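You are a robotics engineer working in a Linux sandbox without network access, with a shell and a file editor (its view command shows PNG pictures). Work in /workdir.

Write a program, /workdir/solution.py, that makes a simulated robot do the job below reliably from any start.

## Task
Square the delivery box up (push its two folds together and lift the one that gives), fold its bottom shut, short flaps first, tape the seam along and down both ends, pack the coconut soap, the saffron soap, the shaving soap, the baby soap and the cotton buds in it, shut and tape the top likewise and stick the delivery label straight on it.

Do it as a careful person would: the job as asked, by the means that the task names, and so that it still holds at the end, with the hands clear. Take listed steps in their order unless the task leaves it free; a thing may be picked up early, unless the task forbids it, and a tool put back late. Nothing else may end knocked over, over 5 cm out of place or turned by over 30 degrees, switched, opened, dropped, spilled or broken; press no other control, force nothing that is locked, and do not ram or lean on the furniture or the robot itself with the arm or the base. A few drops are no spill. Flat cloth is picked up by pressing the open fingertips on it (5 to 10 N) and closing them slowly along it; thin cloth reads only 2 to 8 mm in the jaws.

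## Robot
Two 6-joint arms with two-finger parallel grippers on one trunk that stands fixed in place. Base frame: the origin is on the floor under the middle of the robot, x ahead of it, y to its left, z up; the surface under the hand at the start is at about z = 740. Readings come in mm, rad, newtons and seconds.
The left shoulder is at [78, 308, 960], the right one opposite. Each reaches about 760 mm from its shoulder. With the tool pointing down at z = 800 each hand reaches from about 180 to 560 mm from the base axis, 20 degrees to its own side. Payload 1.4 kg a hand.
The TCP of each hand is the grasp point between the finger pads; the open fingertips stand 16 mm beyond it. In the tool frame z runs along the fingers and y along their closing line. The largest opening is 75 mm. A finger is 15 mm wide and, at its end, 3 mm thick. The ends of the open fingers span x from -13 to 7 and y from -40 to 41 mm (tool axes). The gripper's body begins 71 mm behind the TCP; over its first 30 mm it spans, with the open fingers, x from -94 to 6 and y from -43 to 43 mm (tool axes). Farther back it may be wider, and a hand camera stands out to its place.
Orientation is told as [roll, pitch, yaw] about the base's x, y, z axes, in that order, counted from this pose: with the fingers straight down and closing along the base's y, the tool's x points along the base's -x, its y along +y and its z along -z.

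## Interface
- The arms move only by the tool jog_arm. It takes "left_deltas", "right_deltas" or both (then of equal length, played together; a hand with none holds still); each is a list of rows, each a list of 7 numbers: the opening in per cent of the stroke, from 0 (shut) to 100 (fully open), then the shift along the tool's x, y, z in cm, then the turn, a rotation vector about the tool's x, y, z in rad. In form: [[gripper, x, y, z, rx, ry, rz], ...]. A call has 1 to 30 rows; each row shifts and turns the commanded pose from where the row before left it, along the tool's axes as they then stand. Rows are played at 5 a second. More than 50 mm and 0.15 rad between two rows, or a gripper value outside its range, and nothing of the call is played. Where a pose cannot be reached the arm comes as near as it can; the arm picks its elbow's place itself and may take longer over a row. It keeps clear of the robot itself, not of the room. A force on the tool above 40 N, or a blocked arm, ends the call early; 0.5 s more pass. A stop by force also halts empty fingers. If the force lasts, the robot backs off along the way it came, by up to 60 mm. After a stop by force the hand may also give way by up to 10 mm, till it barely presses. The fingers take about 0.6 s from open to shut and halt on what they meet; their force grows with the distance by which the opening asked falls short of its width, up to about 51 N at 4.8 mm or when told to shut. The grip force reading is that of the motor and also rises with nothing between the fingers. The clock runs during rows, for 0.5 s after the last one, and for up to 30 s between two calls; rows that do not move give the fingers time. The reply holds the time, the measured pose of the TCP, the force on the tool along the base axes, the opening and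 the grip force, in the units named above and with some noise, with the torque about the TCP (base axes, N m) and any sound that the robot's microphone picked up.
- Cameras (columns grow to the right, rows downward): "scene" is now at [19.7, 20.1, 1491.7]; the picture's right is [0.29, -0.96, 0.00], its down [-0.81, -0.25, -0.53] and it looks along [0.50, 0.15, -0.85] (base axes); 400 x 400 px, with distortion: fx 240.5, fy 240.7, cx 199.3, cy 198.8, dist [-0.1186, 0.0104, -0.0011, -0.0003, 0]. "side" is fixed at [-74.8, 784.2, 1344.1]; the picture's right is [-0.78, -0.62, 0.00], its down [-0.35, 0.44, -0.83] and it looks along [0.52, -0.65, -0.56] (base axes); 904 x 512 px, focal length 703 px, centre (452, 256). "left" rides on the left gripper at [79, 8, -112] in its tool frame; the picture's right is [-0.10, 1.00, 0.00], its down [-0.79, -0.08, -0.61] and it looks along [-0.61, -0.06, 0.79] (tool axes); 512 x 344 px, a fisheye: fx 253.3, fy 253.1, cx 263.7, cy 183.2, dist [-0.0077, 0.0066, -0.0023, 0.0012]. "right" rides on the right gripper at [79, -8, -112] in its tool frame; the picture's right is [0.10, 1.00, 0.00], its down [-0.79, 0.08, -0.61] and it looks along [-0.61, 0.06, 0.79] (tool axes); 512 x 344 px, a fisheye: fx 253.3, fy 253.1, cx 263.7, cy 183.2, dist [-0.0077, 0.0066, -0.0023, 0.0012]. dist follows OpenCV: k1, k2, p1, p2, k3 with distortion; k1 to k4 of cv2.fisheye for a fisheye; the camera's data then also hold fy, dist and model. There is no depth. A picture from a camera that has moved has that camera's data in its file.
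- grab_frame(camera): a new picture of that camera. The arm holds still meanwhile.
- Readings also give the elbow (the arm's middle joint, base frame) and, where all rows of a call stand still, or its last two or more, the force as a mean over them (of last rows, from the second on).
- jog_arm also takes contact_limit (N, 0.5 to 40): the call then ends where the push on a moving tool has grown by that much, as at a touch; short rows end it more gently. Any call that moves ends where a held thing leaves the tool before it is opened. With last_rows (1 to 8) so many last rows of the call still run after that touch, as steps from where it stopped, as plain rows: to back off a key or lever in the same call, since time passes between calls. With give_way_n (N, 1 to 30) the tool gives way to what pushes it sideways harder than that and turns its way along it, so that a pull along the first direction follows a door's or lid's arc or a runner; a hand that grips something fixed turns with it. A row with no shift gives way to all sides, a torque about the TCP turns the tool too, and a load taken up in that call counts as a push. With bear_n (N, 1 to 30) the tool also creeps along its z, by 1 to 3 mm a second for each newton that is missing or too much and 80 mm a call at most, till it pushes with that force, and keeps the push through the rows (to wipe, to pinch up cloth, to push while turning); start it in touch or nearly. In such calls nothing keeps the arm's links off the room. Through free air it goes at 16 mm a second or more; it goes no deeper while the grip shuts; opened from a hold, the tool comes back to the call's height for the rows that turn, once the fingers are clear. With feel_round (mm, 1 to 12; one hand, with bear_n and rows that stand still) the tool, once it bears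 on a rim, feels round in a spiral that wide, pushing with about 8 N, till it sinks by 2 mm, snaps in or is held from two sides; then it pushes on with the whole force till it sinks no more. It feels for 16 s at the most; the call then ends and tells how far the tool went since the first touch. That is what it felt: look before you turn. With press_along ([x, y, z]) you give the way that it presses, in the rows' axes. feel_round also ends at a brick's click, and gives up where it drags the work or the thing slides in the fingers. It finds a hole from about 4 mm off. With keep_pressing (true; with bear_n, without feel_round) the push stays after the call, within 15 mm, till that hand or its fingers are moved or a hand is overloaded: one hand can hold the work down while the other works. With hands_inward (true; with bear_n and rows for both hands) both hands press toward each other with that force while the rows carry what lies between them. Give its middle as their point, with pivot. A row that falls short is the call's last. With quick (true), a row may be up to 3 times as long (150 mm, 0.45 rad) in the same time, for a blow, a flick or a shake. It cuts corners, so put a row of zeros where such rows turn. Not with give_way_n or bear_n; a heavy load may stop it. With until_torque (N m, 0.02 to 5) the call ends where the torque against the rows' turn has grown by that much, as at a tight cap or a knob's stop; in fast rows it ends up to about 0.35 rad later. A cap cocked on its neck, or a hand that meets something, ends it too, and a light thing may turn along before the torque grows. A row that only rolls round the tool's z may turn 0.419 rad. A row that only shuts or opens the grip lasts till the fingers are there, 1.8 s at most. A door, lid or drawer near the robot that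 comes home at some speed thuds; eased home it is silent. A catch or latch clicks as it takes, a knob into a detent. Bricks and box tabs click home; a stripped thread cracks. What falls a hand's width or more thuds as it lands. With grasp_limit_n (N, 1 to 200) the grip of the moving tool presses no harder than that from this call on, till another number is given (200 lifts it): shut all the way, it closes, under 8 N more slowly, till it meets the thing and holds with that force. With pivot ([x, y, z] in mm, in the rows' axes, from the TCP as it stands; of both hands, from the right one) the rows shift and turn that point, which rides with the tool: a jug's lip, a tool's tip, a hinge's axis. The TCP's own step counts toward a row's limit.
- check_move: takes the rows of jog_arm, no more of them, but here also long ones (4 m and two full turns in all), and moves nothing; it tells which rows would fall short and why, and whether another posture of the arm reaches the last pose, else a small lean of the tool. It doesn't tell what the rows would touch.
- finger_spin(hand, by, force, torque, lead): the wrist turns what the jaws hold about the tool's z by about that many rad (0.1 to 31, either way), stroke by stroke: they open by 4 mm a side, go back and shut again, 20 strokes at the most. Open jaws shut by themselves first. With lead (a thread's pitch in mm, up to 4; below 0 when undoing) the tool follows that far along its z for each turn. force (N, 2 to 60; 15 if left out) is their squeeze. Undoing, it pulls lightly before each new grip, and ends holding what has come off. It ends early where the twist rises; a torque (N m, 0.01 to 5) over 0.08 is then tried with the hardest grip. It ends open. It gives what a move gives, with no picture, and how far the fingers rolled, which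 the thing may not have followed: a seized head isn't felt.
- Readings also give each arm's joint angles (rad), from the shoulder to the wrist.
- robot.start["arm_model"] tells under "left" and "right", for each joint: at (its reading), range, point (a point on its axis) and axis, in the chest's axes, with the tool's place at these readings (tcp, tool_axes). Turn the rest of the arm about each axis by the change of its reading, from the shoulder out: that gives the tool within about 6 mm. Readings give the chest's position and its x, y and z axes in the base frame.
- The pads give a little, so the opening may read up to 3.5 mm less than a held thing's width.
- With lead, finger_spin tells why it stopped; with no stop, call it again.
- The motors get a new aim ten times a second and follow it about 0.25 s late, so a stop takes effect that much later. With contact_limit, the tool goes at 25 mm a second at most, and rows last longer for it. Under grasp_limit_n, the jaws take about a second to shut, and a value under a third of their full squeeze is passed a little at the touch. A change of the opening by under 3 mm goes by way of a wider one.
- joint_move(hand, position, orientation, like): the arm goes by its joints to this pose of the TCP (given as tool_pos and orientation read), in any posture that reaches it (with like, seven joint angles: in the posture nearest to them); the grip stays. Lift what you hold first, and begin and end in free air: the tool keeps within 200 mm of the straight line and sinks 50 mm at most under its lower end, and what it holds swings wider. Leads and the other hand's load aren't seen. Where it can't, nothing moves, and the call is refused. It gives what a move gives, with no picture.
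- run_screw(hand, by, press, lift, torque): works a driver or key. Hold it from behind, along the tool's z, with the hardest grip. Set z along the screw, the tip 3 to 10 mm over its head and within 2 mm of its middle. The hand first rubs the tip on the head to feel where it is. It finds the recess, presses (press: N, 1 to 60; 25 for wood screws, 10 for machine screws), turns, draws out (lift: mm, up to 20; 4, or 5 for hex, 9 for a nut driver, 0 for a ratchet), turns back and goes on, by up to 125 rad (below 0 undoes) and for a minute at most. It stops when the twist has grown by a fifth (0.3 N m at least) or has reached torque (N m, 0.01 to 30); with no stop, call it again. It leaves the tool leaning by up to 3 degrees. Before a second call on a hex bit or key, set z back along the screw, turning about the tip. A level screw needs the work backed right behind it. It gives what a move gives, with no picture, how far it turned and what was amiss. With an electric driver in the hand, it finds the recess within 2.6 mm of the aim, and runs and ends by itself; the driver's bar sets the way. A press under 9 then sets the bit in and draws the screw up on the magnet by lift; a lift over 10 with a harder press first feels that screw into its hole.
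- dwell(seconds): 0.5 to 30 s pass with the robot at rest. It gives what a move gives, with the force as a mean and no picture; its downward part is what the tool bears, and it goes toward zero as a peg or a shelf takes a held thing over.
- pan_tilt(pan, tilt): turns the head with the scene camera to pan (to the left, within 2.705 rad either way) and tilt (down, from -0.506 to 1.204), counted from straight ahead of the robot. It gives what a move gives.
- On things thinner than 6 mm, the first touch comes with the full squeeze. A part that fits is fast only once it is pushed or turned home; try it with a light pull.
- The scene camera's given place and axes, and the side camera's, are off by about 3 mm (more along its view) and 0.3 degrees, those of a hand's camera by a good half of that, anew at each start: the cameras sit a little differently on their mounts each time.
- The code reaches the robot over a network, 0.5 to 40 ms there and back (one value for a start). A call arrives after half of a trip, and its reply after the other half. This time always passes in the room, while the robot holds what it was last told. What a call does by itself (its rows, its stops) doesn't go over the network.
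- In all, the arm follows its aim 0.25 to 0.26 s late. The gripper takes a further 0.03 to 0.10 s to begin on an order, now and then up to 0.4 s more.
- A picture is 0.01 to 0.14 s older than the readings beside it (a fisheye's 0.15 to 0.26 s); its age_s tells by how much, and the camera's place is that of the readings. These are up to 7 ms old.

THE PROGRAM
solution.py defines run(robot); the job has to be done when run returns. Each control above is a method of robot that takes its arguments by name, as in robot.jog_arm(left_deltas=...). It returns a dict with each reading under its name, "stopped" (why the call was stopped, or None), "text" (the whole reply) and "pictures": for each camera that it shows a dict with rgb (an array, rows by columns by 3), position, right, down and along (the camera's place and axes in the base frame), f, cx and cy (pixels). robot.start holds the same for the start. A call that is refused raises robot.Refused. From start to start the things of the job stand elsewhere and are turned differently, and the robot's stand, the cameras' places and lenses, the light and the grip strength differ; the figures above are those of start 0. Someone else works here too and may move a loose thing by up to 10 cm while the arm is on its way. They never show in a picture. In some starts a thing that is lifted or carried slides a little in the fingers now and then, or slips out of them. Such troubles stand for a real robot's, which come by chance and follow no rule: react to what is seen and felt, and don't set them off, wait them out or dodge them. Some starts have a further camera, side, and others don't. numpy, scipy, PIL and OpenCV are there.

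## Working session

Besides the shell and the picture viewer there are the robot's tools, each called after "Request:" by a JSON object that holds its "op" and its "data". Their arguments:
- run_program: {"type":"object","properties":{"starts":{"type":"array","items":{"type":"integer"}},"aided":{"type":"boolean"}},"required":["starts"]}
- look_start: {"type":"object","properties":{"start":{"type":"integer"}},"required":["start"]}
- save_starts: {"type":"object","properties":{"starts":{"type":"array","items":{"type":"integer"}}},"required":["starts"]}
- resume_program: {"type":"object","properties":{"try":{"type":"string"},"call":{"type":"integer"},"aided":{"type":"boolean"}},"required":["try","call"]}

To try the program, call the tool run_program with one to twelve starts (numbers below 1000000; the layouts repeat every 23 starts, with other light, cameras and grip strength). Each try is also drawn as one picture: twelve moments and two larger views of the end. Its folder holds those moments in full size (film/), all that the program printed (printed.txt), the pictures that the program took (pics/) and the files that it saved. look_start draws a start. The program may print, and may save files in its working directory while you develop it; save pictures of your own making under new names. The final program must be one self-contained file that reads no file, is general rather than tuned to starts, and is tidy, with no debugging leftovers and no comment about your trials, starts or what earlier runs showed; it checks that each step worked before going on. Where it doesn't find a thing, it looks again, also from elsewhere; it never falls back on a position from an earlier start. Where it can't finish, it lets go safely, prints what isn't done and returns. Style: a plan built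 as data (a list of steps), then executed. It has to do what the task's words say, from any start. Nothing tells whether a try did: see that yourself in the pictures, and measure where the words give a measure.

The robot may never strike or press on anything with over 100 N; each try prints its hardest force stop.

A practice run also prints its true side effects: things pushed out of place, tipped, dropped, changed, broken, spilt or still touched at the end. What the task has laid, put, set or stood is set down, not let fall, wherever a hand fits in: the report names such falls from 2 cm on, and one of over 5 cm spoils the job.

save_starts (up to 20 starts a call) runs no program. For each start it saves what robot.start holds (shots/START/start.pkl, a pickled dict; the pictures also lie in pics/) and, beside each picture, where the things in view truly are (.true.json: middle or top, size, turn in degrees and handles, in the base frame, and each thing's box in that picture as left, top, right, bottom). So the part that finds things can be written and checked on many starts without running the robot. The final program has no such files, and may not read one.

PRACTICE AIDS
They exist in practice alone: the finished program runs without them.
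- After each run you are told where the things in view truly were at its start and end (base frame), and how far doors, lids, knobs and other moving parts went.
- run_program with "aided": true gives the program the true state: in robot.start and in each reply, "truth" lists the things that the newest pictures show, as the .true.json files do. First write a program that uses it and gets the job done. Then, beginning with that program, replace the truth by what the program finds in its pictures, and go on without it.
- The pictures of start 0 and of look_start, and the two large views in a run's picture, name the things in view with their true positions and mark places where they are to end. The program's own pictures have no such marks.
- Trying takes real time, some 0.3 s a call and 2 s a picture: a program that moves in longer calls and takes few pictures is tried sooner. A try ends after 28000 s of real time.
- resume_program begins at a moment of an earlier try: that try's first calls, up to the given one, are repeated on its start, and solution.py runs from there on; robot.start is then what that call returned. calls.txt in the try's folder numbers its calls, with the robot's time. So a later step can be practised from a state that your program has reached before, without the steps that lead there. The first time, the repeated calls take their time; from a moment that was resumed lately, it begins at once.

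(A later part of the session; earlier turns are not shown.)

```bash
cd /workdir && cat src/j_tape.py
```

```text
from i_goods import *

# ----------------------------------------------------------------------------------------------
# Taping
# ----------------------------------------------------------------------------------------------

GUN_GRASP = GUN_LYING @ pose((-48, -17.5, -5), tool_axes(-Z, -Y))
GUN_WEIGHT, GUN_CENTRE, GUN_SAG = 3.9, vec(33, 3, 27), vec(0, 0, 5.5)
ROLLER, ROLLER_RADIUS = vec(141, -50, 29), 12.5
END, LID = LENGTH / 2 + CARD, HALF_HEIGHT["front"] + CARD / 2
FAR, TOP_FACE, NEAR = X, Z, -X
WALL_HIGH, WALL_LOW, WALL_RIPS = 38.0, -2.0, 3
SWUNG_BACK = (30, 0, 60)
# Pressed on the near wall, the soft wrist lets the gun swerve to the left.
AGAINST_SWERVE = shifted(turn_about(NEAR * END, Z, -2 * DEG), -2 * Y)
SEAM_SPOTS = np.linspace(95, -94, 12)
TAPE_PER_RIP, ROLLER_PRESS, FLAP_PRESS = 17.0, 5.5, 14.0
FLANK = vec(7, 0, -8)
GUN_REACH, FEEDER_SIDE, FEEDER_NUDGE = 630.0, (66, 60), 39.0


def rolling(F, grasp, face, place, press=0.0, out=0.0):
    """The aim that has the gun's roller on a face of the box, at a height on a wall or an x on the top."""
    spot = vec(place, 0, LID) if face is TOP_FACE else face * END + Z * place
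    pitch = np.interp(out, (20, 60), (39, 82)) if face is NEAR else np.interp(place, (20, 85 if face is FAR else END), (86, 72))
    gun = F @ pose(spot + GUN_SAG + face * (ROLLER_RADIUS + out), rot(Y, pitch * DEG) @ rot(X, SQUARE)) @ pose(-ROLLER)
    return Aim(gun @ grasp, -press * F[:3, :3] @ face, apply(inv(grasp), ROLLER))


def leaning(place, grasp, lean, loose):
    """The tool's pose when it leans about the handle, by `loose` against the gun and by the rest with it."""
    edge = vec(0, -math.copysign(63, lean), 0)
    return place @ turn_about(edge, X, lean - loose) @ grasp @ pose(R=rot(X, loose))


def moved(place, values):
    return shifted(place, (*values[:2], 0)) @ pose(R=rot(Z, values[2] * DEG))


def round_the_gun(job):
    """What stands about whenever the gun is taken: by then the box is ready for taping."""
    flaps = {(wall, end): 50 * DEG * (end == BOTTOM) * (1 + 0.7 * (wall in WALLS[1::2])) for wall, end in FLAPS}
    return job.blocks(["table", "gun", "box", *job.packed]) + Box(job.stations["taping"], SQUARE, flaps).blocks


def gun_lean(job, place, grasp=GUN_GRASP, most=None, blocks=None):
    """The ease of taking the gun square there, and how far the hand leans about the handle for it."""
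    def score(lean):
        T = leaning(place, grasp, lean, lean)
        poses = [T, T @ pose((0, 0, -45)), job.above("right", T, 85), leaning(place, grasp, lean, 0)]
        return min(6, job.ease("right", poses, blocks, 48, touched=FIXED["table"])) - 2 * abs(lean), lean

    blocks = blocks or round_the_gun(job)
    return max(score(lean * DEG) for lean in range(-20, (most or job.steepest_lean) + 1, 2))


def resting_place(job):
    """The gun's own place or, where the hand would lean too far there, the nearest free one where it need not."""
    def score(values, floor):
        T, lean, cost = moved(job.gun_home, values), values[3] * DEG, np.linalg.norm(values * (1, 1, 4, 0)) / 25 + values[3] / 10
        points, midway = apply(T, body), apply(moved(job.gun_home, values / 2), body)
        room = min(8, block_distance(blocks, points).min() - 12, block_distance(goods + blocks[:1], points).min() - 35,
                   job.spare(points).min() + 15, block_distance(blocks, midway).min())
        poses = [leaning(T, GUN_GRASP, lean, loose) @ pose((0, 0, back)) for loose in (lean, 0) for back in (0, -45, -85)]
        return min(room, job.ease("right", poses, blocks, 48, None, floor + cost, FIXED["table"])) - cost

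    if gun_lean(job, job.gun_home)[0] > 0:
        return job.gun_home
    blocks, body = round_the_gun(job) + job.box.blocks, lattice(KINDS["gun"].solid, 30)
    goods = [part for name in GOODS if name in job.places for part in job.things[name]]
    ease, values = best_choice(score, (-170, -90, -25, 10), (0, 120, 25, job.steepest_lean - 3), [(-60, 0, 0, 22)], 600)
    job.note("rest", ease, values)
    return moved(job.gun_home, values)


def slide_gun(job, goal, slack):
    """Takes the handle across its corners, the hand leaning far, and slides the gun to about `slack` from the goal."""
    def grasp(values):
        along, lean, pitch = values[:3]
        return shifted(GUN_GRASP, (along, 0, 5)) @ pose(R=rot(X, lean * DEG) @ rot(Y, pitch * DEG)) @ pose((0, -4, -6))

    def score(values, floor):
        poses = [place @ grasp(values) for place in (job.places["gun"], moved(goal, values[3:]))]
        poses += [blend(*poses, 0.5)] + [job.above("right", T, back) for T in poses for back in (40, 85)]
        ease = job.ease("right", poses, job.blocks(["gun", "table"]), 56, None, floor, FIXED["table"])
        cost = np.abs(values) @ (0.02, 0.05, 0.05, 0.05, 0.05, 0.2) + max(0, np.hypot(*values[3:5]) - slack) / 2
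        return min(10, ease, 3 * ease) - cost

    def choose():
        ease, values = best_choice(score, (-85, 36, -35, -50, -30, -slack / 2), (0, 64, 35, 50, 30, slack / 2),
                                   [(0, 48, 0, 0, 0, 0), (-80, 55, 0, 0, 0, 0)], 800)
        job.note("slide", ease, values)
        return "right", grasp(values), 56, moved(goal, values[3:])

    arm, place = job.arms["right"], reach_for_gun(job, choose)[1]
    job.grip(right=0)
    if arm.gap < 18:
        raise Trouble("the fingers missed the tape gun's handle")
    start, end = arm.aim.pose, place @ inv(job.places.pop("gun")) @ arm.aim.pose
    for share in [*np.linspace(0, 1, int(apart(start, end)[0] / 15) + 2)[1:], 1]:
        job.feel(most=GENTLE, right=shifted(blend(start, end, share), 2 * Z))
    job.follow(right=arm.tool())
    leave_gun(job, place, 56)


def nudge_feeder(job):
    """Pushes the label feeder a little to the right, if it stands right in front of a gun that lies out of reach."""
    def pushing(values, distance):
        place = job.places["feeder"]
        T = place @ pose((*FEEDER_SIDE, values[1]), aimed(0, values[0] * DEG, -SQUARE)) @ pose(-TIP)
        touch = next(far for far in range(-50, 90) if
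                     (block_distance(job.things["feeder"], apply(T, fingers[:, :3]) + far * way) < fingers[:, 3]).any())
        return shifted(T, (touch + distance) * way)

    def score(values, floor):
        poses = [pushing(values, -14), job.above("right", pushing(values, -14), 60, Z), pushing(values, FEEDER_NUDGE)]
        ease = min(job.ease("right", poses, job.blocks(["feeder"]), 56), 4 * job.ease("right", poses[:2], job.things["feeder"], 56))
        return min(20, ease) - abs(values[0]) / 5 - values[1] / 20

    arm, home, fingers = job.arms["right"], job.feeder_home, hand_balls(56)[:2 * len(FINGER_BALLS)]
    way, gun = home[:3, :3] @ unit(-0.45 * X - Y), job.gun_home
    beyond = np.linalg.norm((gun[:3, 3] - arm_base("right"))[:2]) - GUN_REACH
    free = block_distance(job.things["feeder"], lattice(placed(shifted(gun, -max(0, beyond) * X), KINDS["gun"].solid), 15)).min()
    there = lattice(placed(shifted(home, FEEDER_NUDGE * way + 5 * Z), FEEDER), 20)
    job.note("feeder", beyond, free, block_distance(job.blocks(["feeder", "table", "box"]), there).min(), job.clutter(there).min())
    if beyond < 0 or free > 12 or min(block_distance(job.blocks(["feeder", "table", "box"]), there).min(), job.clutter(there).min()) < 0:
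        return
    for share in (0.7, 1, 1):
        left = FEEDER_NUDGE - np.linalg.norm(((job.places["feeder"] - home) @ FEEDER[0][0])[:2, 3])
        if left < 5:
            return
        ease, values = best_choice(score, (10, 30), (45, 46), [(30, 42)], 60)
        job.note("nudge", left, ease, values)
        job.open_to(right=56)
        job.travel(right=job.above("right", pushing(values, -14), 60, Z))
        job.arrive(right=pushing(values, -14))
        for distance in [*np.linspace(0, share * left, 6), share * left]:
            job.feel(right=pushing(values, distance))
            job.note("|", arm.shortfall() @ way, arm.push() @ way)
        back = pushing(values, share * left - 14)
        job.follow(right=[back, job.above("right", back, 60, Z)])
        job.put("feeder", shifted(job.places["feeder"], share * left * way))
        job.open_to(right=STROKE)
        job.travel(right=job.view_of("right", job.places["feeder"][:3, 3] + 75 * Z, (100, 260), (60, 88), (230, 300)))
        seen, fit = job.kinds["feeder"].refine(job.look("right"), job.places["feeder"], job.blocks(["feeder"]))
        job.note("feeder seen", fit, apart(seen, job.places["feeder"]))
        job.put("feeder", seen) if fit > SURE else look_anew(job, "feeder")


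def draw_gun_near(job):
    """Slides the gun to its resting place if it cannot be taken square where it lies."""
    for _ in range(3):
        if "gun" not in job.places:
            look_anew(job, "gun")
        ease = gun_lean(job, job.places["gun"])[0]
        goal = job.places["gun"] if ease > 0 else resting_place(job)
        if gun_lean(job, goal)[0] < ease + 3:
            return
        slide_gun(job, goal, 0)


def reach_for_gun(job, choose):
    """The gun's own place is where it lies when the fingers first come round it."""
    untouched = job.places.get("gun") is job.gun_home and not job.gun_used
    choice = reach_for(job, "gun", choose)
    job.gun_home, job.gun_used = job.places["gun"] if untouched else job.gun_home, True
    return choice


def leave_gun(job, place, gap):
    job.grip(right=gap)
    job.put("gun", place)
    job.follow(right=[job.above("right", job.arms["right"].aim.pose, back) for back in (40, 85)])
    job.grip(right=STROKE)
    still_there(job, "right", "gun")
    if "gun" not in job.places:
        look_anew(job, "gun")


def take_gun(job):
    """Grips the gun's handle; the gun comes round square to the jaws as they shut."""
    def choose():
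        ease, lean = gun_lean(job, job.places["gun"])
        job.note("gun lean", ease, lean / DEG)
        if ease < -7:
            raise Trouble("the tape gun lies out of reach")
        return "right", GUN_GRASP @ pose(R=rot(X, lean)), 48

    if "right" in job.held:
        return
    draw_gun_near(job)
    arm = job.arms["right"]
    reach_for_gun(job, choose)
    job.grip(right=0)
    job.note("gun gap", arm.gap)
    if not 18 < arm.gap < 27:
        job.steepest_lean = max(22, job.steepest_lean - 2)
        raise Trouble("the tape gun's handle does not sit square in the fingers")
    hold(job, "right", "gun", GUN_GRASP, GUN_WEIGHT, GUN_CENTRE)
    job.follow(right=[job.above("right", arm.aim.pose, rise, Z) for rise in (15, 100)])


def lay_gun_down(job):
    """Stands the gun on its edge, and lets it roll flat between the loosening jaws."""
    if "right" not in job.held:
        return
    arm, grasp = job.arms["right"], job.held["right"][1]
    with arm.as_if_empty():
        place = resting_place(job)
        lean = gun_lean(job, place, grasp, 40)[1]
    on_edge = leaning(place, grasp, lean, 0)
    job.travel(right=job.above("right", on_edge, 90, Z))
    job.arrive(right=shifted(on_edge, 3 * Z))
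    arm.carry()
    job.follow(right=on_edge)
    del job.held["right"]
    for loose in np.linspace(0, lean, int(abs(lean) / (14 * DEG)) + 1)[1:]:
        job.open_to(right=22 * math.cos(loose) + 26 * abs(math.sin(loose)))
        job.follow(4, right=leaning(place, grasp, lean, loose))
    leave_gun(job, place, 48)


def put_gun_back(job):
    lay_gun_down(job)
    for _ in range(4):
        if "gun" not in job.places:
            look_anew(job, "gun")
        if max(vec(*apart(job.places["gun"], job.gun_home)) / (36, 20 * DEG)) < 1:
            return
        if gun_lean(job, job.gun_home)[0] > 0:
            take_gun(job)
            lay_gun_down(job)
        else:
            slide_gun(job, job.gun_home, 22)
    raise Trouble("the tape gun is not back in its place")


def backing(F, values, out=0.0, force=0.0):
    """The aim that has the shut fingertips high on the near wall; values are the hand's yaw, lean and roll."""
    R = aimed(*values * DEG)
    reach = ((FINGER_BALLS[:2, :3] - TIP) @ R[0] + FINGER_BALLS[:2, 3]).max()
    return tip_at(apply(F, (-END - reach - out, 0, WALL_HIGH)), F[:3, :3] @ R, force * F[:3, 0])


def holding_flaps(F, values, out=0.0, force=0.0):
    """The aim that has a fingertip on each long flap; values are the place along the seam, the yaw and the lean."""
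    spot = (values[0], 0, LID + 2.4 * out + 7 * math.sin(values[2] * DEG))
    return tip_at(apply(F, spot), F[:3, :3] @ aimed(*values[1:] * DEG), -force * Z)


def hooking(F, values, out=0.0, force=0.0):
    """The aim that has the shut fingers' flank on the far edge; values are the hand's pitch, tilt and roll."""
    R = F[:3, :3] @ rot(Y, -values[0] * DEG)
    T = pose(apply(F, (END - 2.6, 0, LID - 2.4)) + out * R[:, 0], R @ rot(X, -values[1] * DEG) @ aimed(0, 0, values[2] * DEG))
    return Aim(T @ pose(-FLANK), -R[:, 0] * force / math.cos(values[0] * DEG), FLANK)


def plan_helper(job, F, gun_aims, family, low, high, gap, force):
    """The best of a family of aims for the left hand, which keep clear of the right arm with the gun."""
    blocks, beside = job.blocks(["box"]), job.arms["right"].swept([aim.pose for aim in gun_aims])
    box = job.box.changed(flaps={(wall, job.box.upper_end): SQUARE for wall in WALLS if family is holding_flaps})

    def score(values, floor):
        aims = [family(F, values, 0, force), family(F, values, 25)]
        return min(job.ease("left", aims, blocks, gap, beside, floor), 36 + 2 * job.ease("left", aims[:1], box.blocks, gap))

    ease, values = best_choice(score, low, high, tries=200, enough=25)
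    job.note("helper", ease, values)
    if ease < 0:
        raise Trouble("the left hand has no room to steady the box")
    job.open_to(left=gap)
    return lambda *arguments: family(F, values, *arguments)


def roll_along(job, F, grasp, face, start, end, steady=None):
    """Rolls the tape on in short steps and lifts the roller; returns how many of the rips due were not heard."""
    def step(place, press, out=0.0):
        job.feel(right=rolling(F, grasp, face, place, press, out), **({"left": steady(0, press)} if steady else {}))
        return (apply(inv(F) @ arm.tool() @ inv(grasp), ROLLER) - GUN_SAG)[0 if face is TOP_FACE else 2]

    def roll_from(first):
        for _ in range(3):
            if abs(step(first, 0, 4) - first) < 2:
                break
        step(first, 2)
        for place in [*np.linspace(first, end - 3 * way, int(abs(end - first) / 6) + 1), end, end + 3 * way]:
            reached = step(place, ROLLER_PRESS + job.failures)
            job.note("|", f"{reached:.0f}:{job.rips()}")
            if job.rips() >= due and (end - reached) * way < 10:
                return True

    arm, way = job.arms["right"], np.sign(end - start)
    job.heard, due = "", 1 + round(abs(end - start) / TAPE_PER_RIP)
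    # The light box may ride up with the roller; it settles when the roller is set down anew.
    any(roll_from(first) for first in ([start, end - 6] if face is FAR else [start]))
    off = [job.above("right", arm.aim.pose, out, F[:3, :3] @ face) for out in (0, 60 if face is TOP_FACE else 16)]
    job.follow(8, right=off, **({"left": [steady(0), steady(25)]} if steady else {}))
    return max(0, due - job.rips())


def leave_the_seam(job):
    """Draws the left hand back to where it sees the seam and is out of the gun's way."""
    F = job.box.frame()
    job.stand_back("left", clear_of=[rolling(F, GUN_GRASP, TOP_FACE, x, 0, out).pose for x in (END, 0, -END) for out in (0, 60)])


def ready_to_tape(job):
    """Takes the gun if need be; returns the box's frame, the usual grasp shifted to where the roller is, and the views."""
    for _ in range(3):
        under_way = "right" in job.held and not job.failures
        take_gun(job)
        F, arm = job.box.frame(), job.arms["right"]
        if apart(arm.aim.pose, rolling(F, GUN_GRASP, TOP_FACE, 0).pose)[1] > 50 * DEG:
            job.travel(right=rolling(F, GUN_GRASP, TOP_FACE, 60, 0, 70))
        if not under_way:
            leave_the_seam(job)
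        views = job.look("scene", *SIDE)
        job.see_box(views[:2], rigid=True)
        grasp = see_hold(job, "right", views)
        if apart(grasp, GUN_GRASP)[1] < 9 * DEG:
            return job.box.frame(), shifted(GUN_GRASP, ROLLER - apply(GUN_GRASP @ inv(grasp), ROLLER)), views[:2]
        put_gun_back(job)
    raise Trouble("the tape gun does not stay straight in the fingers")


def tape_votes(job, views):
    """For each spot of the seam, how clearly it shows tape, which is warmer than the card beside it, or else glares."""
    gun = placed(job.arms["right"].tool() @ inv(job.held["right"][1]), KINDS["gun"].solid)
    points = apply(job.box.frame(), [[(x, y, LID) for y in (-42, -11, 11, 42)] for x in SEAM_SPOTS])
    votes = np.zeros(len(SEAM_SPOTS))
    for view in views:
        pixels, behind = view.project(points), view.covered([(T, half + 10) for T, half in gun])
        shown = view.usable(pixels) & (sample(behind.astype(np.float32), pixels) < 0.5)
        tints = sample(cv2.blur(view.tints, (3, 3)), pixels)
        if shown[:, ::3].any():
            warmth, _, lightness = np.moveaxis(tints - np.median(tints[:, ::3][shown[:, ::3]], 0), -1, 0)
            votes += (np.tanh((np.maximum(np.abs(warmth), lightness) - 0.07) / 0.05) * shown)[:, 1:3].sum(1)
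    job.note("tape", votes)
    return votes


def tape_end(job, face):
    """Rolls over an end of the box again while not all of the tape's rips have been heard there."""
    missed = []
    while len(missed) < 3 and 0 not in missed:
        F, grasp, _ = ready_to_tape(job)
        skew = wrap(heading(job.box.parts["right"][0][:3, 0]) - heading(F[:3, 0]), SQUARE)
        F = turn_about(apply(F, face * END), Z, skew) @ F
        # One rip short, the roller began too low; two short, it caught on the wall's top edge.
        top = WALL_HIGH + 3 * (missed.count(1) - missed.count(2))
        missed.append(up_the_far_end(job, F, grasp) if face is FAR else down_the_near_end(job, F, grasp, top))
        job.note("|", "missed", missed[-1])
    if min(missed) > 1:
        raise Trouble("too little tape came off on the box's end")


def up_the_far_end(job, F, grasp):
    """Lays the tape up the far wall, with the left fingertips behind the near wall."""
    gun_aims = [rolling(F, grasp, FAR, z) for z in (WALL_LOW, WALL_HIGH)]
    steady = plan_helper(job, F, gun_aims, backing, (-70, 30, -90), (10, 75, 90), 0, ROLLER_PRESS)
    job.travel(right=rolling(F, grasp, FAR, WALL_HIGH, 0, 18), left=steady(25))
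    job.arrive(right=rolling(F, grasp, FAR, WALL_LOW, 0, 9), left=steady(0))
    return roll_along(job, F, grasp, FAR, WALL_LOW, WALL_HIGH, steady)


def tape_flaps_shut(job):
    """Lays the tape on the seam's far part, while the left hand holds the flaps shut."""
    F, grasp, _ = ready_to_tape(job)
    gun_aims = [rolling(F, grasp, TOP_FACE, x) for x in (END, 20)]
    steady = plan_helper(job, F, gun_aims, holding_flaps, (-65, -30, 15), (-45, 0, 45), 56, FLAP_PRESS)
    job.travel(right=rolling(F, grasp, FAR, LID + 10, 0, 16), left=steady(25))
    for out, gap in ((16, 56), (12, 56), (8, 56), (5, 40), (2, 26)):
        job.open_to(left=gap)
        job.feel(left=steady(out), right=rolling(F, grasp, FAR, LID + 22 - out / 2, 0, 12))
    job.feel(left=steady(0, FLAP_PRESS + job.failures))
    job.note("flaps held", -job.arms["left"].shortfall(), job.arms["left"].push(), job.arms["left"].lag())
    job.feel(12, right=rolling(F, grasp, TOP_FACE, SEAM_SPOTS[0] + 3, 0, 9))
    missed = roll_along(job, F, grasp, TOP_FACE, SEAM_SPOTS[0], SEAM_SPOTS[4])
    job.follow(left=[steady(0), steady(25)])
    if missed > 2:
        raise Trouble("too little tape came off on the flaps")
    job.put_box(job.box.changed(flaps={(wall, job.box.upper_end): SQUARE for wall in WALLS}))
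    leave_the_seam(job)


def tape_seam(job):
    """Rolls the tape on wherever the seam does not show any, and again wherever it still shows bare."""
    for least in (0.3, -0.6, -0.6, -0.6):
        F, grasp, views = ready_to_tape(job)
        bare = SEAM_SPOTS[tape_votes(job, views) < least]
        if not len(bare):
            return
        start = min(bare[0] + 3, SEAM_SPOTS[0])
        job.travel(right=rolling(F, grasp, TOP_FACE, start, 0, 30))
        job.feel(right=rolling(F, grasp, TOP_FACE, start, 0, 14))
        roll_along(job, F, grasp, TOP_FACE, start, bare[-1])
    raise Trouble("the seam still shows bare")


def down_the_near_end(job, F, grasp, top):
    """Lays the tape down the near wall in one stroke, with the left fingers' flank on the far edge, and tears it off."""
    def gun(*stage, trim=Aim.trim):
        aim = rolling(F @ AGAINST_SWERVE, grasp, NEAR, *stage)
        return Aim(aim.pose, aim.push, aim.at, trim)

    press = ROLLER_PRESS + job.failures
    steady = plan_helper(job, F, [gun(top), gun(WALL_LOW), gun(*SWUNG_BACK)], hooking, (15, 28, -30), (45, 46, 30), 0, press)
    job.travel(right=gun(*SWUNG_BACK), left=steady(25))
    job.arrive(right=gun(top, 0, 7), left=steady(0))
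    stroke = [(top, press)] * 4 + [(WALL_LOW - 2, press)] * 3 + [(WALL_LOW + 4, 0, 14), SWUNG_BACK]
    job.heard = ""
    job.follow([22] + [4.3] * 6 + [30, 30], 0.12, right=[gun(*stage, trim=job.arms["right"].aim.trim) for stage in stroke],
               left=[steady(0, stage[1]) for stage in stroke[:-1]] + [steady(25)])
    leave_the_seam(job)
    job.follow(right=gun(105, *SWUNG_BACK[1:]))
    return max(0, WALL_RIPS - job.rips())
```

```bash
cd /workdir && cat src/h_box.py
```

```text
from g_job import *

# ----------------------------------------------------------------------------------------------
# Squaring, moving and turning the box
# ----------------------------------------------------------------------------------------------

SQUARE = 90 * DEG
# The angle in the folds, the front wall's slope (both in degrees), the squeeze, and the height above the bench.
GIVING = ((10, 0, 23, 0), (20, 0, 20, 0), (30, 2, 15, 0))
OPENING = ((45, 7, 9, 0), (60, 15, 7, 0), (75, 25, 5, 0), (90, 35, 4, 0), (105, 45, 4, 0), (120, 56, 4, 0), (138, 69, 6, 0))
LAYING_DOWN = ((130, 60, 3, 11), (122, 45, 2, 11), (115, 30, 1.5, 9), (108, 16, 1, 5), (100, 5, 1, 3), (95, 0, 0.5, 3),
               (90, 0, 0, 3))
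# A flat box opens only when pushed right on its creases: with these openings, the outer fingertips resting on the
# bench hold the inner ones at that height.
SKID_GAPS = {"left": 0, "right": 23}
USUAL_HOLD = (10, 25, 71, 58, -1, 56, 48, -1)


def both(ways):
    """Turns a list of aims by hand into a list of aims for each hand."""
    return {hand: [way[hand] for way in ways] for hand in ways[0]}


def at_folds(F, pitch, corner, slope, squeeze=0.0, lift=0.0, out=0.0, down=0.0, gaps=SKID_GAPS):
    """Aims that put the edge of each hand's inner fingertip on a fold of the box, which lies round the x axis of F."""
    left = LENGTH * vec(0, math.cos(slope * DEG), math.sin(slope * DEG))
    right = WIDTH * vec(0, -math.cos((corner - slope) * DEG), math.sin((corner - slope) * DEG))
    foot = vec(0, -(left + right)[1] / 2, TABLE - F[2, 3] + 3.2 + lift + 7 * math.sin(pitch))
    aims = {}
    for (hand, s), fold, least in zip(SIDE.items(), (left, right), (21, 15)):
        tilt = np.interp(fold[2] + corner / 3, (6, 28, 150), (least, 23, 45)) * DEG
        R = rot(X, -s * tilt) @ aimed(0, max(pitch, np.interp(fold[2], (100, 200), (0, 0.2))))
        edge = TIP - s * (gaps[hand] / 2 + 3) * Y
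        aims[hand] = Aim(pose(apply(F, foot + fold + s * out * Y), F[:3, :3] @ R) @ pose(-edge),
                         F[:3, :3] @ unit(right - left) * s * squeeze - down * Z, edge)
    return aims


def squaring_pitch(job, F):
    """The least forward lean of the hands with which they reach the folds all the way."""
    for pitch in np.arange(0, 31, 5) * DEG:
        ways = [at_folds(F, pitch, *stage) for stage in (GIVING[0], OPENING[-1], LAYING_DOWN[-1])]
        if all(job.arms[hand].posture_for(aim.pose)[1] > 0.15 for way in ways for hand, aim in way.items()):
            break
    return pitch


def slide_flat_box(job, goal):
    """Presses on the flat box with both hands and slides it to the goal."""
    def pressing(values, F, height=0.0, force=0.0):
        return {hand: tip_at(apply(F, (x, y * s, TABLE - F[2, 3] + 13 + height)), F[:3, :3] @ aimed(0, lean * DEG), -force * Z)
                for (hand, s), (x, y, lean) in zip(SIDE.items(), np.reshape(values, (2, 3)))}

    def score(values, floor):
        ways = both([pressing(values, F, 25) for F in (start, goal)])
        return min(job.ease(hand, aims, job.blocks(["box"]), 40, floor=floor) for hand, aims in ways.items())

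    for _ in range(4):
        start = job.box.frame()
        goal = pose((*goal[:2, 3], start[2, 3]), goal[:3, :3])
        if max(vec(*apart(start, goal)) / (8, 3 * DEG)) < 1:
            return
        values = best_choice(score, (-45, 85, 0) * 2, (45, 140, 40) * 2, [(0, 115, 10) * 2], 200, 20)[1]
        job.open_to(left=40, right=40)
        job.travel(**pressing(values, start, 25))
        job.follow(6, **both([pressing(values, start), pressing(values, start, 0, 6)]))
        job.follow(8, 0.04, **both([pressing(values, blend(start, goal, s), 0, 6) for s in (0.25, 0.5, 0.75, 1)]))
        job.feel(**pressing(values, goal, 0, 6))
        job.follow(**both([pressing(values, goal), pressing(values, goal, 30)]))
        job.put_box(job.box.changed(goal @ inv(start)))
        job.see_box(rigid=True)
    raise Trouble("the flat box does not slide")


def square_up(job, goal):
    """Pushes the two folds together, bends them well past square so that they stay, and lays the tube down."""
    F = job.box.frame()
    pitch, corner = squaring_pitch(job, F), (job.box.corner if job.box.corner > 6 * DEG else FLAT) / DEG
    gaps, out = {**SKID_GAPS, "right": SKID_GAPS["right"] + (0, 5, -4)[job.failures % 3]}, 12 if job.failures else 8

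    def aims(*stage, **options):
        return at_folds(F, pitch, *stage, gaps=gaps, **options)

    def held_apart():
        """How much farther apart the fingertips are than they should be."""
        tips, wanted = zip(*((arm.tip(), apply(arm.aim.pose, TIP)) for arm in job.arms.values()))
        return math.dist(*tips) - math.dist(*wanted)

    job.open_to(**gaps)
    job.travel(**aims(corner, 0, 0, 25, out=out))
    job.arrive(4, **aims(corner, 0, 0, 8 * (corner < 6), out=out))
    way = [aims(*stage) for stage in GIVING if stage[0] > corner]
    if corner < 6:
        job.follow(4, **both([aims(corner, 0, out=out), aims(corner, 0, out=out, down=3)]))
        job.follow(4, **aims(corner, 0, 8, down=3))
        job.note("squeeze", pitch / DEG, [-arm.shortfall() for arm in job.arms.values()])
        if held_apart() < -12:
            raise Trouble("a fingertip slid over its fold")
        way = [aims(corner, 0, 14, down=2), aims(corner, 0, 18)] + way
    for angle, slope, squeeze, lift in [stage for stage in OPENING[:-1] if stage[0] > corner]:
        for force in np.linspace(squeeze, min(25, squeeze + 10), 3):
            job.follow(8, 0.04, **both(way + [aims(angle, slope, force, lift)]))
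            way = []
            job.note("|", angle, held_apart())
            if held_apart() < 3:
                break
        if not -34 < held_apart() < 9:
            job.follow(8, 0.04, **both([aims(corner, 0, min(8, squeeze)), aims(corner, 0)]))
            raise Trouble("the folds did not give")
    job.follow(8, 0.04, **aims(*OPENING[-1]))
    job.wait(20)
    job.follow(8, 0.04, **aims(*OPENING[-1][:3], 12))
    F = flat_pose(*goal[:2, 3], heading(goal[:3, 0]), F[2, 3])
    pitch = squaring_pitch(job, F)
    job.follow(8, 0.04, **aims(*OPENING[-1][:3], 12))
    job.follow(8, 0.04, **both([aims(*stage) for stage in LAYING_DOWN] + [aims(90, 0, 0, 12, out=25)]))
    job.put_box(Box(F @ LYING, SQUARE))


def at_walls(values, T, half_width, squeeze=0.0):
    """Aims for the open fingertips on a box's sides; values are the spot (x, z) and each hand's pitch, tilt and roll."""
    aims = {}
    for (hand, s), (pitch, tilt, roll) in zip(SIDE.items(), (values[2:5], values[5:])):
        R = rot(Y, -pitch * DEG) @ rot(X, -s * tilt * DEG) @ aimed(0, 0, math.copysign(SQUARE, roll))
        spot = vec(values[0], s * (half_width + 7 * math.cos(tilt * DEG)), values[1])
        aims[hand] = tip_at(apply(T, spot), T[:3, :3] @ R, -s * squeeze * T[:3, 1])
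    return aims


def tip_forward(job, goal):
    """Holds the box between both hands and rolls it a quarter turn away from the robot, onto the goal."""
    box, blocks = job.box, job.blocks(["box"])
    F = box.frame()
    spots = apply(inv(F), corners(box.blocks))
    start, half = F @ pose((spots.min(0) + spots.max(0)) / 2), np.ptp(spots, axis=0) / 2
    wall = min((LENGTH / 2, WIDTH / 2), key=lambda inner: abs(inner - half[1])) + CARD
    end = flat_pose(*goal[:2, 3], wrap(heading(goal[:3, 0]), SQUARE)) @ pose(R=rot(Y, SQUARE))

    def midway(share, lift=0.0):
        T = blend(start, end, share)
        return shifted(T, Z * (TABLE + lift - corners([(T, half)])[:, 2].min()))

    def holding(values, T, out=0.0, squeeze=0.0):
        return at_walls(values, T, wall + out, squeeze)

    def score(values, floor):
        worst = 25
        for T, out in stages:
            for hand, aim in holding(values, T, out).items():
                if worst > floor:
                    worst = min(worst, job.ease(hand, [aim], blocks, STROKE, None, floor, [(T, half)]))
        return worst - np.hypot(*values[:2]) / 10

    stages = [(midway(0, 8), 20), (midway(1, 8), 20), (midway(0), 0), (midway(1), 0), (midway(0.5, 12), 0)]
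    seeds = [USUAL_HOLD] + [(5, 10, pitch, 50, a, 57, 50, b) for pitch, a, b in ((74, -1, -1), (55, -1, -1), (55, 1, -1), (70, -1, 1))]
    ease, values = best_choice(score, (-25, -25) + (-20, 35, -1) * 2, (25, 25) + (110, 70, -1) * 2, seeds, 700, 20)
    if ease < 5:
        rolled = best_choice(score, (-25, -25) + (-20, 35, -1) * 2, (25, 25) + (110, 70, 1) * 2, seeds, 700, 20)
        ease, values = rolled if rolled[0] > ease + 3 else (ease, values)
    job.note("tip", ease, values)
    if ease < -9:
        raise Trouble("the hands have no room to turn the box")
    job.open_to(left=STROKE, right=STROKE)
    job.travel(**holding(values, midway(0, 5), 20))
    job.follow(6, **both([holding(values, midway(0)), holding(values, midway(0), 0, 6)]))
    job.follow(12, **both([holding(values, midway(share, 12), 0, 6) for share in np.linspace(0, 1, 13)]))
    job.follow(6, **both([holding(values, midway(1), 0, 6), holding(values, midway(1)), holding(values, midway(1, 5), 20)]))
    job.put_box(box.changed(midway(1) @ inv(start)))


def hinge(F, side):
    """The crease of an upper flap, its x inward; the short flaps are the even sides."""
    inner, wall = (WIDTH, "front") if side % 2 else (LENGTH, "right")
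    return F @ pose(R=rot(Z, side * SQUARE)) @ pose((-(inner + CARD) / 2, 0, HALF_HEIGHT[wall]))


def pinching(along, lean, roll, fold=0.0):
    """The tool's pose on a flap's rim, counted from the flap's hinge."""
    return pose(R=rot(Y, fold)) @ pose((0, along, 58), rot(X, lean * DEG) @ aimed(0, 0, math.copysign(SQUARE, roll)))


def best_pinch(job, hand, side, frames):
    """The easiest pinch on the flap at that side for taking the box through the frames."""
    blocks, fold = job.blocks(["box"]), job.box.flaps[job.box.flap_at(hinge(frames[0], side))]

    def score(values, floor):
        poses = [hinge(F, side) @ pinching(*values, fold) for F in frames]
        poses += [poses[0] @ pose((0, 0, -40)), poses[-1] @ pose((0, 0, -40))]
        return min(30, job.ease(hand, poses, blocks, 40, floor=floor)) - abs(values[0]) / 10 - 10 * abs(fold)

    ease, values = best_choice(score, (-25, -60, -1), (25, 60, 1), [(0, 0, -1), (0, 0, 1)], 70, 28)
    return ease, hinge(HERE, side) @ pinching(*values, fold)


def pinch(job, **poses):
    """Shuts the fingers on the flaps at these poses."""
    job.open_to(**dict.fromkeys(poses, 40))
    job.travel(**{hand: T @ pose((0, 0, -42)) for hand, T in poses.items()})
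    job.arrive(**poses)
    job.grip(**dict.fromkeys(poses, 0))
    if not all(1.0 < job.arms[hand].gap < 6 for hand in poses):
        raise Trouble("the fingers missed the flap")


def unpinch(job, *hands):
    job.grip(**dict.fromkeys(hands, 30))
    job.follow(**{hand: job.arms[hand].aim.pose @ pose((0, 0, -42)) for hand in hands})


def swing_box(job, goal, front_toward=None):
    """Takes the standing box by a long flap and brings its seam onto the goal's x axis, or else half way there."""
    box, start, options = job.box, job.box.frame(), []
    for share in (1, 0.5):
        for half_turns in (0, 1) if max(options, default=[0], key=merit)[0] < 5 else ():
            end = flat_pose(*goal[:2, 3], heading(goal[:3, 0]) + half_turns * math.pi, start[2, 3])
            front = -(end @ inv(start) @ box.pose)[:3, 1]
            if apart(start, end)[1] < 115 * DEG if front_toward is None else front @ front_toward > 0:
                frames = [blend(start, end, share * s) for s in (0, 0.5, 1)]
                options += [(*best_pinch(job, hand, side, frames), hand, frames) for hand in SIDE for side in LONG]
    ease, grasp, hand, frames = max(options, key=merit)
    end = frames[-1]
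    job.note("swing", [round(option[0]) for option in options], hand)
    if ease < 0:
        raise Trouble("no hand reaches a flap to turn the box by")
    job.make_way(hand, [F @ grasp @ pose((0, 0, back)) for F in frames for back in (0, -42)])
    pinch(job, **{hand: start @ grasp})
    lift = 3 if job.packed else 14
    job.follow(12, 0.07, **{hand: [shifted(blend(start, end, s), Z * lift) @ grasp for s in np.linspace(0, 1, 10)]})
    job.arrive(**{hand: end @ grasp})
    job.put_box(box.changed(end @ inv(start)))
    unpinch(job, hand)


def true_up(job):
    """Takes the standing tube by two facing flaps and shifts them till its corners are square."""
    box = job.box
    true = box.changed(corner=SQUARE + (SQUARE - box.corner) / 4)
    F = box.frame()
    sides = sorted(range(4), key=lambda side: -hinge(F, side)[1, 3])[::3]
    starts, ends = {}, {}
    for hand, side in zip(SIDE, sides):
        wall = box.flap_at(hinge(F, side))[0]
        ends[hand] = F @ best_pinch(job, hand, side, [F])[1]
        starts[hand] = box.parts[wall][0] @ inv(box.changed(corner=SQUARE).parts[wall][0]) @ ends[hand]
        ends[hand] = true.parts[wall][0] @ inv(box.parts[wall][0]) @ starts[hand]
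    pinch(job, **starts)
    job.follow(4, 0.03, **ends)
    job.arrive(**ends)
    job.wait(2)
    job.put_box(box.changed(corner=SQUARE))
    unpinch(job, *SIDE)


def bring_box(job, goal, needs=lambda F: (), front_toward=None):
    """Sees to it that the standing box is square, and so near the goal that the hands reach what they need there."""
    for _ in range(6):
        F = job.box.frame(heading(goal[:3, 0]))
        off = max(np.linalg.norm((F - goal)[:2, 3]) / 15, apart(F, goal)[1] / (6 * DEG))
        if off > 1 or off > 0.3 and any(job.arms[hand].posture_for(aim.pose)[1] < -0.01 for hand, aims, *_ in needs(F) for aim in aims):
            swing_box(job, goal, front_toward)
        elif abs(job.box.corner - SQUARE) > 4 * DEG and max(job.box.flaps.values()) < 20 * DEG:
            true_up(job)
        else:
            return F
        see_flaps(job)
    raise Trouble("the box does not stand as it should")


# ----------------------------------------------------------------------------------------------
# Folding the flaps
# ----------------------------------------------------------------------------------------------

SHORT, LONG = (0, 2), (1, 3)
JAMMED = 11.0
SHUT_FINGERS = hand_balls(0)[:2 * len(FINGER_BALLS)]


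def see_flaps(job):
    """Looks at the box; returns the upper flaps' folds in degrees, the short flaps' and the long flaps'."""
    end = job.box.upper_end
    job.see_box(loose=[(wall, end) for wall in WALLS if job.box.flaps[wall, end] < SQUARE])
    return [vec(*(job.box.flaps[wall, end] for wall in pair)) / DEG for pair in (WALLS[1::2], WALLS[::2])]


def facing_hinges(F, sides):
    return dict(zip(SIDE, sorted((hinge(F, side) for side in sides), key=lambda H: -H[1, 3])))


def flap_normal(H, fold):
    return H[:3, :3] @ rot(Y, fold * DEG) @ X


def on_flap(H, fold, force=0.0):
    """The aim that lays the open fingertips on the outside of a flap at that fold."""
    R = H[:3, :3] @ aimed(0, np.interp(fold, (0, 90, 141), (60, 45, 36)) * DEG)
    normal, along = flap_normal(H, fold), flap_normal(H, fold - 90)
    balls = (SHUT_FINGERS[:, :3] - TIP) @ R.T
    depth = (balls @ normal + SHUT_FINGERS[:, 3])[balls @ along + 52 < FLAP + 3].max()
    return tip_at(H[:3, 3] + along * 52 - normal * (depth + CARD / 2), R, normal * force)


def under_hinge(H, out=0.0, force=0.0):
    """The aim that puts the open fingertips against the wall, just below a flap's crease."""
    return tip_at(apply(H, (-CARD / 2 - 5 - out, 0, -9)), H[:3, :3] @ aimed(0, 45 * DEG), force * H[:3, 0])


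def fold_flaps(job, hinges, deepest, hardest, seconds, rest, backing=None):
    """Folds flaps and holds them till their creases set. The pushes cancel: a hand folds the facing flap or backs the wall."""
    def aims(fold):
        found = {hand: on_flap(hinges[hand], fold, force) for hand, force in forces.items()}
        if backing:
            found[backing] = under_hinge(hinges[backing], max(0, -fold), sum(forces.values()) * math.cos(fold * DEG))
        return found

    forces = {hand: 0.0 for hand in SIDE if hand != backing}
    flaps = {hand: job.box.flap_at(hinges[hand]) for hand in forces}
    job.open_to(left=50, right=50)
    job.travel(**aims(-22))
    for fold in np.linspace(0, deepest, round(deepest / 13) + 1):
        job.follow(6, **aims(fold))
        for hand, flap in flaps.items():
            touching = fold > job.box.flaps[flap] / DEG - 6
            forces[hand] = np.clip(job.arms[hand].push() @ flap_normal(hinges[hand], fold), 3 * touching, hardest)
    short = max(job.arms[hand].shortfall() @ flap_normal(hinges[hand], deepest) for hand in flaps)
    job.note("short by", short, forces)
    if short < JAMMED:
        job.wait(seconds)
    forces = dict.fromkeys(forces, 0.0)
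    job.follow(8, **both([aims(fold) for fold in np.linspace(deepest - 25, -15 if backing else 25, 4)]))
    job.put_box(job.box.changed(flaps=dict.fromkeys(flaps.values(), rest * DEG)))
    if short >= JAMMED:
        raise Trouble("the flaps jam")


def trap_short_flaps(job, F):
    """Presses both short flaps down with one hand while the other folds a long flap over them."""
    blocks, options = job.blocks(["box"]), []

    def folding(H, end, values, fold):
        return H @ pinching(88 * end, -end * values[0], values[1], fold * DEG)

    def pressing(H, values, height, force=0.0):
        spot = (WIDTH + CARD - values[3], 0, height + 7 * math.sin(values[2] * DEG) - 2)
        return tip_at(apply(H, spot), H[:3, :3] @ aimed(math.pi, values[2] * DEG), -force * Z)

    def score(values, floor):
        worst = job.ease(helper.hand, [pressing(H, values, 0), pressing(H, values, 30)], blocks, STROKE, floor=floor)
        if worst <= floor:
            return worst
        facing = [block(H, (WIDTH + 1, -100, -100), (WIDTH + 6, 100, FLAP)), block(H, (0, -103, -100), (WIDTH, 103, -2))]
        worst = min(worst, 15 + job.ease(helper.hand, [pressing(H, values, 0)], facing[:1], STROKE))
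        beside = helper.body(helper.posture_for(pressing(H, values, 0).pose)[0], STROKE)
        poses = [folding(H, end, values, fold) for fold in (0, 35, 70)]
        return min(worst, job.ease(hand, poses, blocks, 30, beside, floor, facing))

    for hand in SIDE:
        for H in (hinge(F, side) for side in LONG):
            helper, end = job.other(hand), np.sign(H[:3, 1] @ (arm_base(hand) - F[:3, 3]))
            options.append((*best_choice(score, (30, -1, 10, 35), (90, 1, 35, 62), tries=150), hand, helper.hand, H, end))
    ease, values, hand, helper, H, end = max(options, key=merit)
    job.note("trap", [round(option[0]) for option in options], values)
    if ease < 0:
        raise Trouble("the hands have no room to hold the short flaps down")
    job.open_to(**{helper: STROKE})
    job.travel(**{helper: pressing(H, values, 35)})
    job.follow(6, **{helper: pressing(H, values, -4, 8)})
    pinch(job, **{hand: folding(H, end, values, job.box.flaps[job.box.flap_at(H)] / DEG)})
    for fold in range(10, 71, 10):
        job.feel(**{hand: folding(H, end, values, fold)})
    job.wait(12)
    job.follow(**{hand: [folding(H, end, values, fold) for fold in (60, 50, 40)]})
    trapped = {job.box.flap_at(hinge(F, side)): 85 * DEG for side in SHORT}
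    job.put_box(job.box.changed(flaps={job.box.flap_at(H): 38 * DEG, **trapped}))
    job.grip(**{hand: 20})
    job.follow(**{hand: job.arms[hand].aim.pose @ pose((0, 0, -45)), helper: pressing(H, values, 35)})
```

```bash
cd /workdir && cat src/l_plan.py
```

```text
from k_label import *

# ----------------------------------------------------------------------------------------------
# Choosing where on the bench each part of the job is done
# ----------------------------------------------------------------------------------------------

ON_FLAPS, ON_BOTTOM = Z * (HALF_HEIGHT["front"] + FLAP), Z * LID


def squaring_needs(job, F, _):
    pitch = squaring_pitch(job, F)
    stages = [at_folds(F, pitch, 0, 0, 0, 0, 8), at_folds(F, pitch, *GIVING[0]), at_folds(F, pitch, *OPENING[-1])]
    return [(hand, aims, SKID_GAPS[hand], None) for hand, aims in both(stages).items()]


def laying_needs(job, F, _):
    T = shifted(F, Z * (WIDTH / 2 + 10))
    stages = [at_walls(USUAL_HOLD, T, END + out) for out in (0, 20)]
    return [(hand, aims, STROKE, None) for hand, aims in both(stages).items()]


def standing_needs(job, F, height):
    stages = [at_walls(USUAL_HOLD, shifted(F, ON_FLAPS) @ pose(R=rot(Z, -SQUARE) @ rot(Y, SQUARE)), END + 20)]
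    needs = [(hand, aims, STROKE, None) for hand, aims in both(stages).items()]
    return needs + folding_needs(shifted(F, height), SHORT, (-22, 117))


def folding_needs(F, sides, folds):
    return [(hand, [on_flap(H, fold) for fold in folds], 50, None) for hand, H in facing_hinges(F, sides).items()]


def taping_needs(job, F, height):
    F = shifted(F, height)
    spots = ((FAR, WALL_LOW, 0, 9), (FAR, WALL_HIGH, 0, 18), (FAR, LID + 20, 0, 10), (NEAR, *SWUNG_BACK), (NEAR, WALL_LOW, 0, 20))
    needs = [("right", [rolling(F, GUN_GRASP, *spot) for spot in spots], 24, carried_balls(job, "gun", GUN_GRASP)),
             ("left", [holding_flaps(F, vec(-55, -10, 30), 0, FLAP_PRESS)], 30, None)]
    needs += [(hand, [under_hinge(H, 22)], 50, None) for hand, H in facing_hinges(F, LONG).items()]
    return needs + folding_needs(F, LONG, (-22, 90))


def packing_needs(job, F, _):
    poses = [np.matmul(*in_slot(shifted(F, BOX_FLOOR * Z), size_of(job, name), slot)) for name, slot in SLOTS.items()]
    return [("left", [Aim(shifted(T, rise * Z)) for T in poses for rise in (0, 85)], 40, None)]


# For each station: what the hands need there, half the floor that the box takes (along x and y), how much of that
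# may overhang the bench, and the best and the farthest allowed x, y and yaw.
STATIONS = {
    "taping": (taping_needs, (135, 80), 40, (440, 110, 0), (90, 110, 12)),
    "folding": (standing_needs, (125, 125), 55, (400, 80, 90), (110, 130, 10)),
    "packing": (packing_needs, (125, 125), 65, (400, 110, 70), (110, 140, 30)),
    "laying": (laying_needs, (125, 110), 45, (400, 100, 0), (130, 150, 15)),
    "squaring": (squaring_needs, (122, 171), 35, (400, 100, 0), (170, 170, 25)),
}
ROUND = ("squaring", "laying", "folding", "taping", "packing", "folding")


def floor_taken(F, half, height=250):
    return [block(F, (-half[0], -half[1], 20), (half[0], half[1], height))]


def choose_station(job, name):
    needs, half, overhang, best, span = STATIONS[name]
    solids = job.blocks(["box", "table", *GOODS])
    goods = [lattice(job.things[good], 30) for good in GOODS if good in job.places]
    now, right = job.box.frame(), job.arms["right"]
    lean = gun_lean(job, job.gun_home, GUN_GRASP, 60, job.blocks(["table", "box", "gun", *GOODS]))[1]
    at_gun = right.body(right.posture_for(leaning(job.gun_home, GUN_GRASP, lean, lean))[0], 48)

    def score(values, floor):
        F = flat_pose(values[0], values[1], values[2] * DEG)
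        taken = floor_taken(F, half, 150)
        points = lattice(taken, 45)
        cost = np.abs(values - best) @ (0.02, 0.02, 0.1) + sum(block_distance(taken, good).min() < 15 for good in goods)
        cost += 0.05 * max(0, 350 - job.clutter(F[None, :3, 3])[0])
        if name == "squaring":
            cost += 0.03 * np.linalg.norm((F - now)[:2, 3]) + 5 * apart(F, now)[1]
        worst = min(16, block_distance(solids, points).min(), job.clutter(points).min(), job.ground.inside(points).min() + overhang + 16)
        if name == "taping":
            worst = min(worst, (block_distance(floor_taken(F, (END, WIDTH / 2), 215), at_gun[0]) - at_gun[1]).min() - 10)
        for height in (ON_BOTTOM, ON_FLAPS):
            for hand, aims, gap, carried in needs(job, F, height) if worst - cost > floor else ():
                if worst - cost > floor:
                    job.arms[hand].carry(balls=carried)
                    worst = min(worst, job.ease(hand, aims, solids, gap, None, floor + cost, FIXED["table"]))
                    job.arms[hand].carry()
        return worst - cost

    seeds = [best, (*now[:2, 3], heading(now[:3, 0]) / DEG)]
    ease, values = best_choice(score, vec(*best) - span, vec(*best) + span, seeds, 250, 15.5)
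    job.note("station", name, ease, values)
    job.stations[name] = flat_pose(values[0], values[1], values[2] * DEG)


def plan_stations(job):
    """Chooses the stations, and maps how far each spot of the bench lies from all that they need till the box is packed."""
    low = np.zeros(FLOOR.shape[:2], np.uint8)
    for name, (needs, half, *_) in STATIONS.items():
        choose_station(job, name)
        for hand, aims, gap, carried in needs(job, job.stations[name], ON_FLAPS):
            arm = job.arms[hand]
            arm.carry(balls=carried)
            centres, radii = arm.body(np.array([arm.posture_for(aim.pose)[0] for aim in aims]), gap)
            for centre, radius in zip(centres.reshape(-1, 3), np.tile(radii, len(aims))):
                if centre[2] - radius < TABLE + 62:
                    cell = ((centre - FLOOR[0, 0]) / CELL).round().astype(int)
                    cv2.circle(low, (int(cell[1]), int(cell[0])), round(radius / CELL), 1, -1)
            arm.carry()
        low |= block_distance(floor_taken(job.stations[name], half), FLOOR + 30 * Z) < 0
    for first, second in zip(ROUND, ROUND[1:]):
        for centre in np.linspace(job.stations[first][:3, 3], job.stations[second][:3, 3], 5):
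            low |= np.linalg.norm(FLOOR - centre, axis=-1) < 130
    job.spare_map = CELL * ndimage.distance_transform_edt(low == 0) - 10


def boxed_in(job, name):
    """Whether the box, standing ready for packing, would keep the hands from the packet."""
    box = job.box
    job.put_box(Box(job.stations["packing"], SQUARE, {(wall, end): SQUARE * (end == TOP) for wall, end in FLAPS}))
    reached = any(free_grasp(job, hand, name)[0] > 3 for hand in SIDE)
    job.put_box(box)
    return not reached and any(free_grasp(job, hand, name)[0] > 0 for hand in SIDE)


def clear_away(job, names):
    """Moves those of the packets that stand where the box or the hands will be, or behind the box."""
    for name in sorted(names, key=lambda name: -job.places.get(name, HERE)[1, 3]):
        if name not in job.places or job.spare(lattice(job.things[name])).min() < -6 * job.failures or boxed_in(job, name):
            move_packet(job, name)


def make_room(job):
    """Clears the packets out of the work's way, and sees that the gun is within reach."""
    nudge_feeder(job)
    clear_away(job, GOODS)
    draw_gun_near(job)
    clear_away(job, strayed_packets(job))


# ----------------------------------------------------------------------------------------------
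# The steps
# ----------------------------------------------------------------------------------------------

def square_box(job):
    for _ in range(3):
        job.see_box()
        if job.box.corner > 72 * DEG:
            return
        if job.box.corner < 10 * DEG:
            slide_flat_box(job, job.stations["squaring"])
        square_up(job, job.stations["laying"])
    raise Trouble("the box does not stay open")


def turn_up(job, end, station):
    """Rolls the box over till that end is up."""
    while job.box.upper_end != end:
        tip_forward(job, job.stations[station])
        job.see_box(rigid=end == TOP)


def fold_short_flaps(job):
    F = bring_box(job, job.stations["folding"], lambda F: folding_needs(F, SHORT, (-22, 0)))
    fold_flaps(job, facing_hinges(F, SHORT), *((117, 7, 20, 75) if job.packed else (145, 7, 12, 86)))
    if see_flaps(job)[0].min() < 60:
        raise Trouble("a short flap does not stay down")


def tuck_short_flaps(job):
    """Over the goods the short flaps cannot be bent far enough to stay level, so a long flap is laid on them."""
    trap_short_flaps(job, bring_box(job, job.stations["folding"]))
    if see_flaps(job)[1].max() < 22:
        raise Trouble("the long flap does not stay over the short ones")


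def fold_long_flaps(job):
    front_toward = SIDE[max(SIDE, key=lambda hand: label_approach(job, hand)[0])] * Y if job.packed else None
    hinges = facing_hinges(bring_box(job, job.stations["taping"], lambda F: taping_needs(job, F, 0 * Z), front_toward), LONG)
    folds = {hand: job.box.flaps[job.box.flap_at(H)] / DEG for hand, H in hinges.items()}
    if abs(folds["left"] - folds["right"]) > 20:
        fold_flaps(job, hinges, 70, 14, 10, 38, backing=max(folds, key=folds.get))
        see_flaps(job)
    fold_flaps(job, facing_hinges(job.box.frame(), LONG), 90, 14, 20, 53)
    if see_flaps(job)[1].min() < 38:
        raise Trouble("a long flap does not stay down")


def stand_clear(job):
    job.travel(**PARKED)


def taping_steps(end):
    return [(f"tape the {end} seam down its far end", tape_end, FAR),
            (f"tape the {end} flaps shut", tape_flaps_shut),
            (f"tape the {end} seam all along", tape_seam),
            (f"tape the {end} seam down its near end", tape_end, NEAR),
            ("lay the tape gun down", lay_gun_down)]


PLAN = [
    ("find the things", survey),
    ("choose where to work", plan_stations),
    ("make room", make_room),
    ("square the box up", square_box),
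    ("stand the box bottom up", turn_up, BOTTOM, "folding"),
    ("fold the bottom's short flaps", fold_short_flaps),
    ("fold the bottom's long flaps", fold_long_flaps),
    *taping_steps("bottom"),
    ("turn the box over", turn_up, TOP, "taping"),
    *[(f"pack the {name}", pack, name) for name in SLOTS],
    ("fold the top's short flaps", fold_short_flaps),
    ("tuck the top's short flaps under", tuck_short_flaps),
    ("fold the top's long flaps", fold_long_flaps),
    *taping_steps("top"),
    ("put the tape gun back", put_gun_back),
    ("stick the label on", stick_label),
    ("check the label", check_label),
    ("take the hands clear", stand_clear),
]


def let_go(job):
    """Takes the pushes off, opens the fingers that carry nothing, and draws the hands back."""
    for hand, arm in job.arms.items():
        if hand in job.held and job.held[hand][0] != "label" and arm.gap < 10:
            del job.held[hand]
            arm.carry()
    job.follow(**{hand: arm.tool() for hand, arm in job.arms.items()})
    for hand, arm in job.arms.items():
        if hand not in job.held and arm.opening < arm.gap - 0.8:
            job.grip(**{hand: min(STROKE, arm.gap + 14)})
        if job.room(hand, arm.posture(), job.blocks()).min() < 12:
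            job.follow(6, **{hand: job.above(hand, arm.aim.pose, 40, Z if hand in job.held else None)})


def recover(job):
    """After a step has gone wrong: frees the hands, puts a held packet down and looks at the box and the packets again."""
    let_go(job)
    for hand, (name, grasp) in list(job.held.items()):
        if name in GOODS:
            with job.arms[hand].as_if_empty():
                spot = parking_spot(job, hand, name, grasp)[1]
            put_aside(job, hand, spot)
    if job.stations:
        see_flaps(job) if job.box.upper_end else job.see_box()
        strayed = strayed_packets(job) if len(job.packed) < len(GOODS) and not job.held else []
        clear_away(job, strayed if job.box.upper_end != TOP else [])


def attempt(job, step, arguments, tries=4):
    for job.failures in range(tries):
        try:
            if job.failures:
                recover(job)
            return step(job, *arguments)
        except (Trouble, job.robot.Refused) as trouble:
            job.note("TROUBLE", trouble)
            if job.failures == tries - 1:
                raise


def run(robot):
    job = Job(robot)
    for index, (_, step, *arguments) in enumerate(PLAN):
        try:
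            attempt(job, step, arguments)
        except (Trouble, robot.Refused) as trouble:
            print(f"Stopped because {trouble}. Not done: {'; '.join(words for words, *_ in PLAN[index:])}.")
            for last in (recover, put_gun_back, stand_clear):
                with contextlib.suppress(Trouble, robot.Refused):
                    last(job)
            return
```

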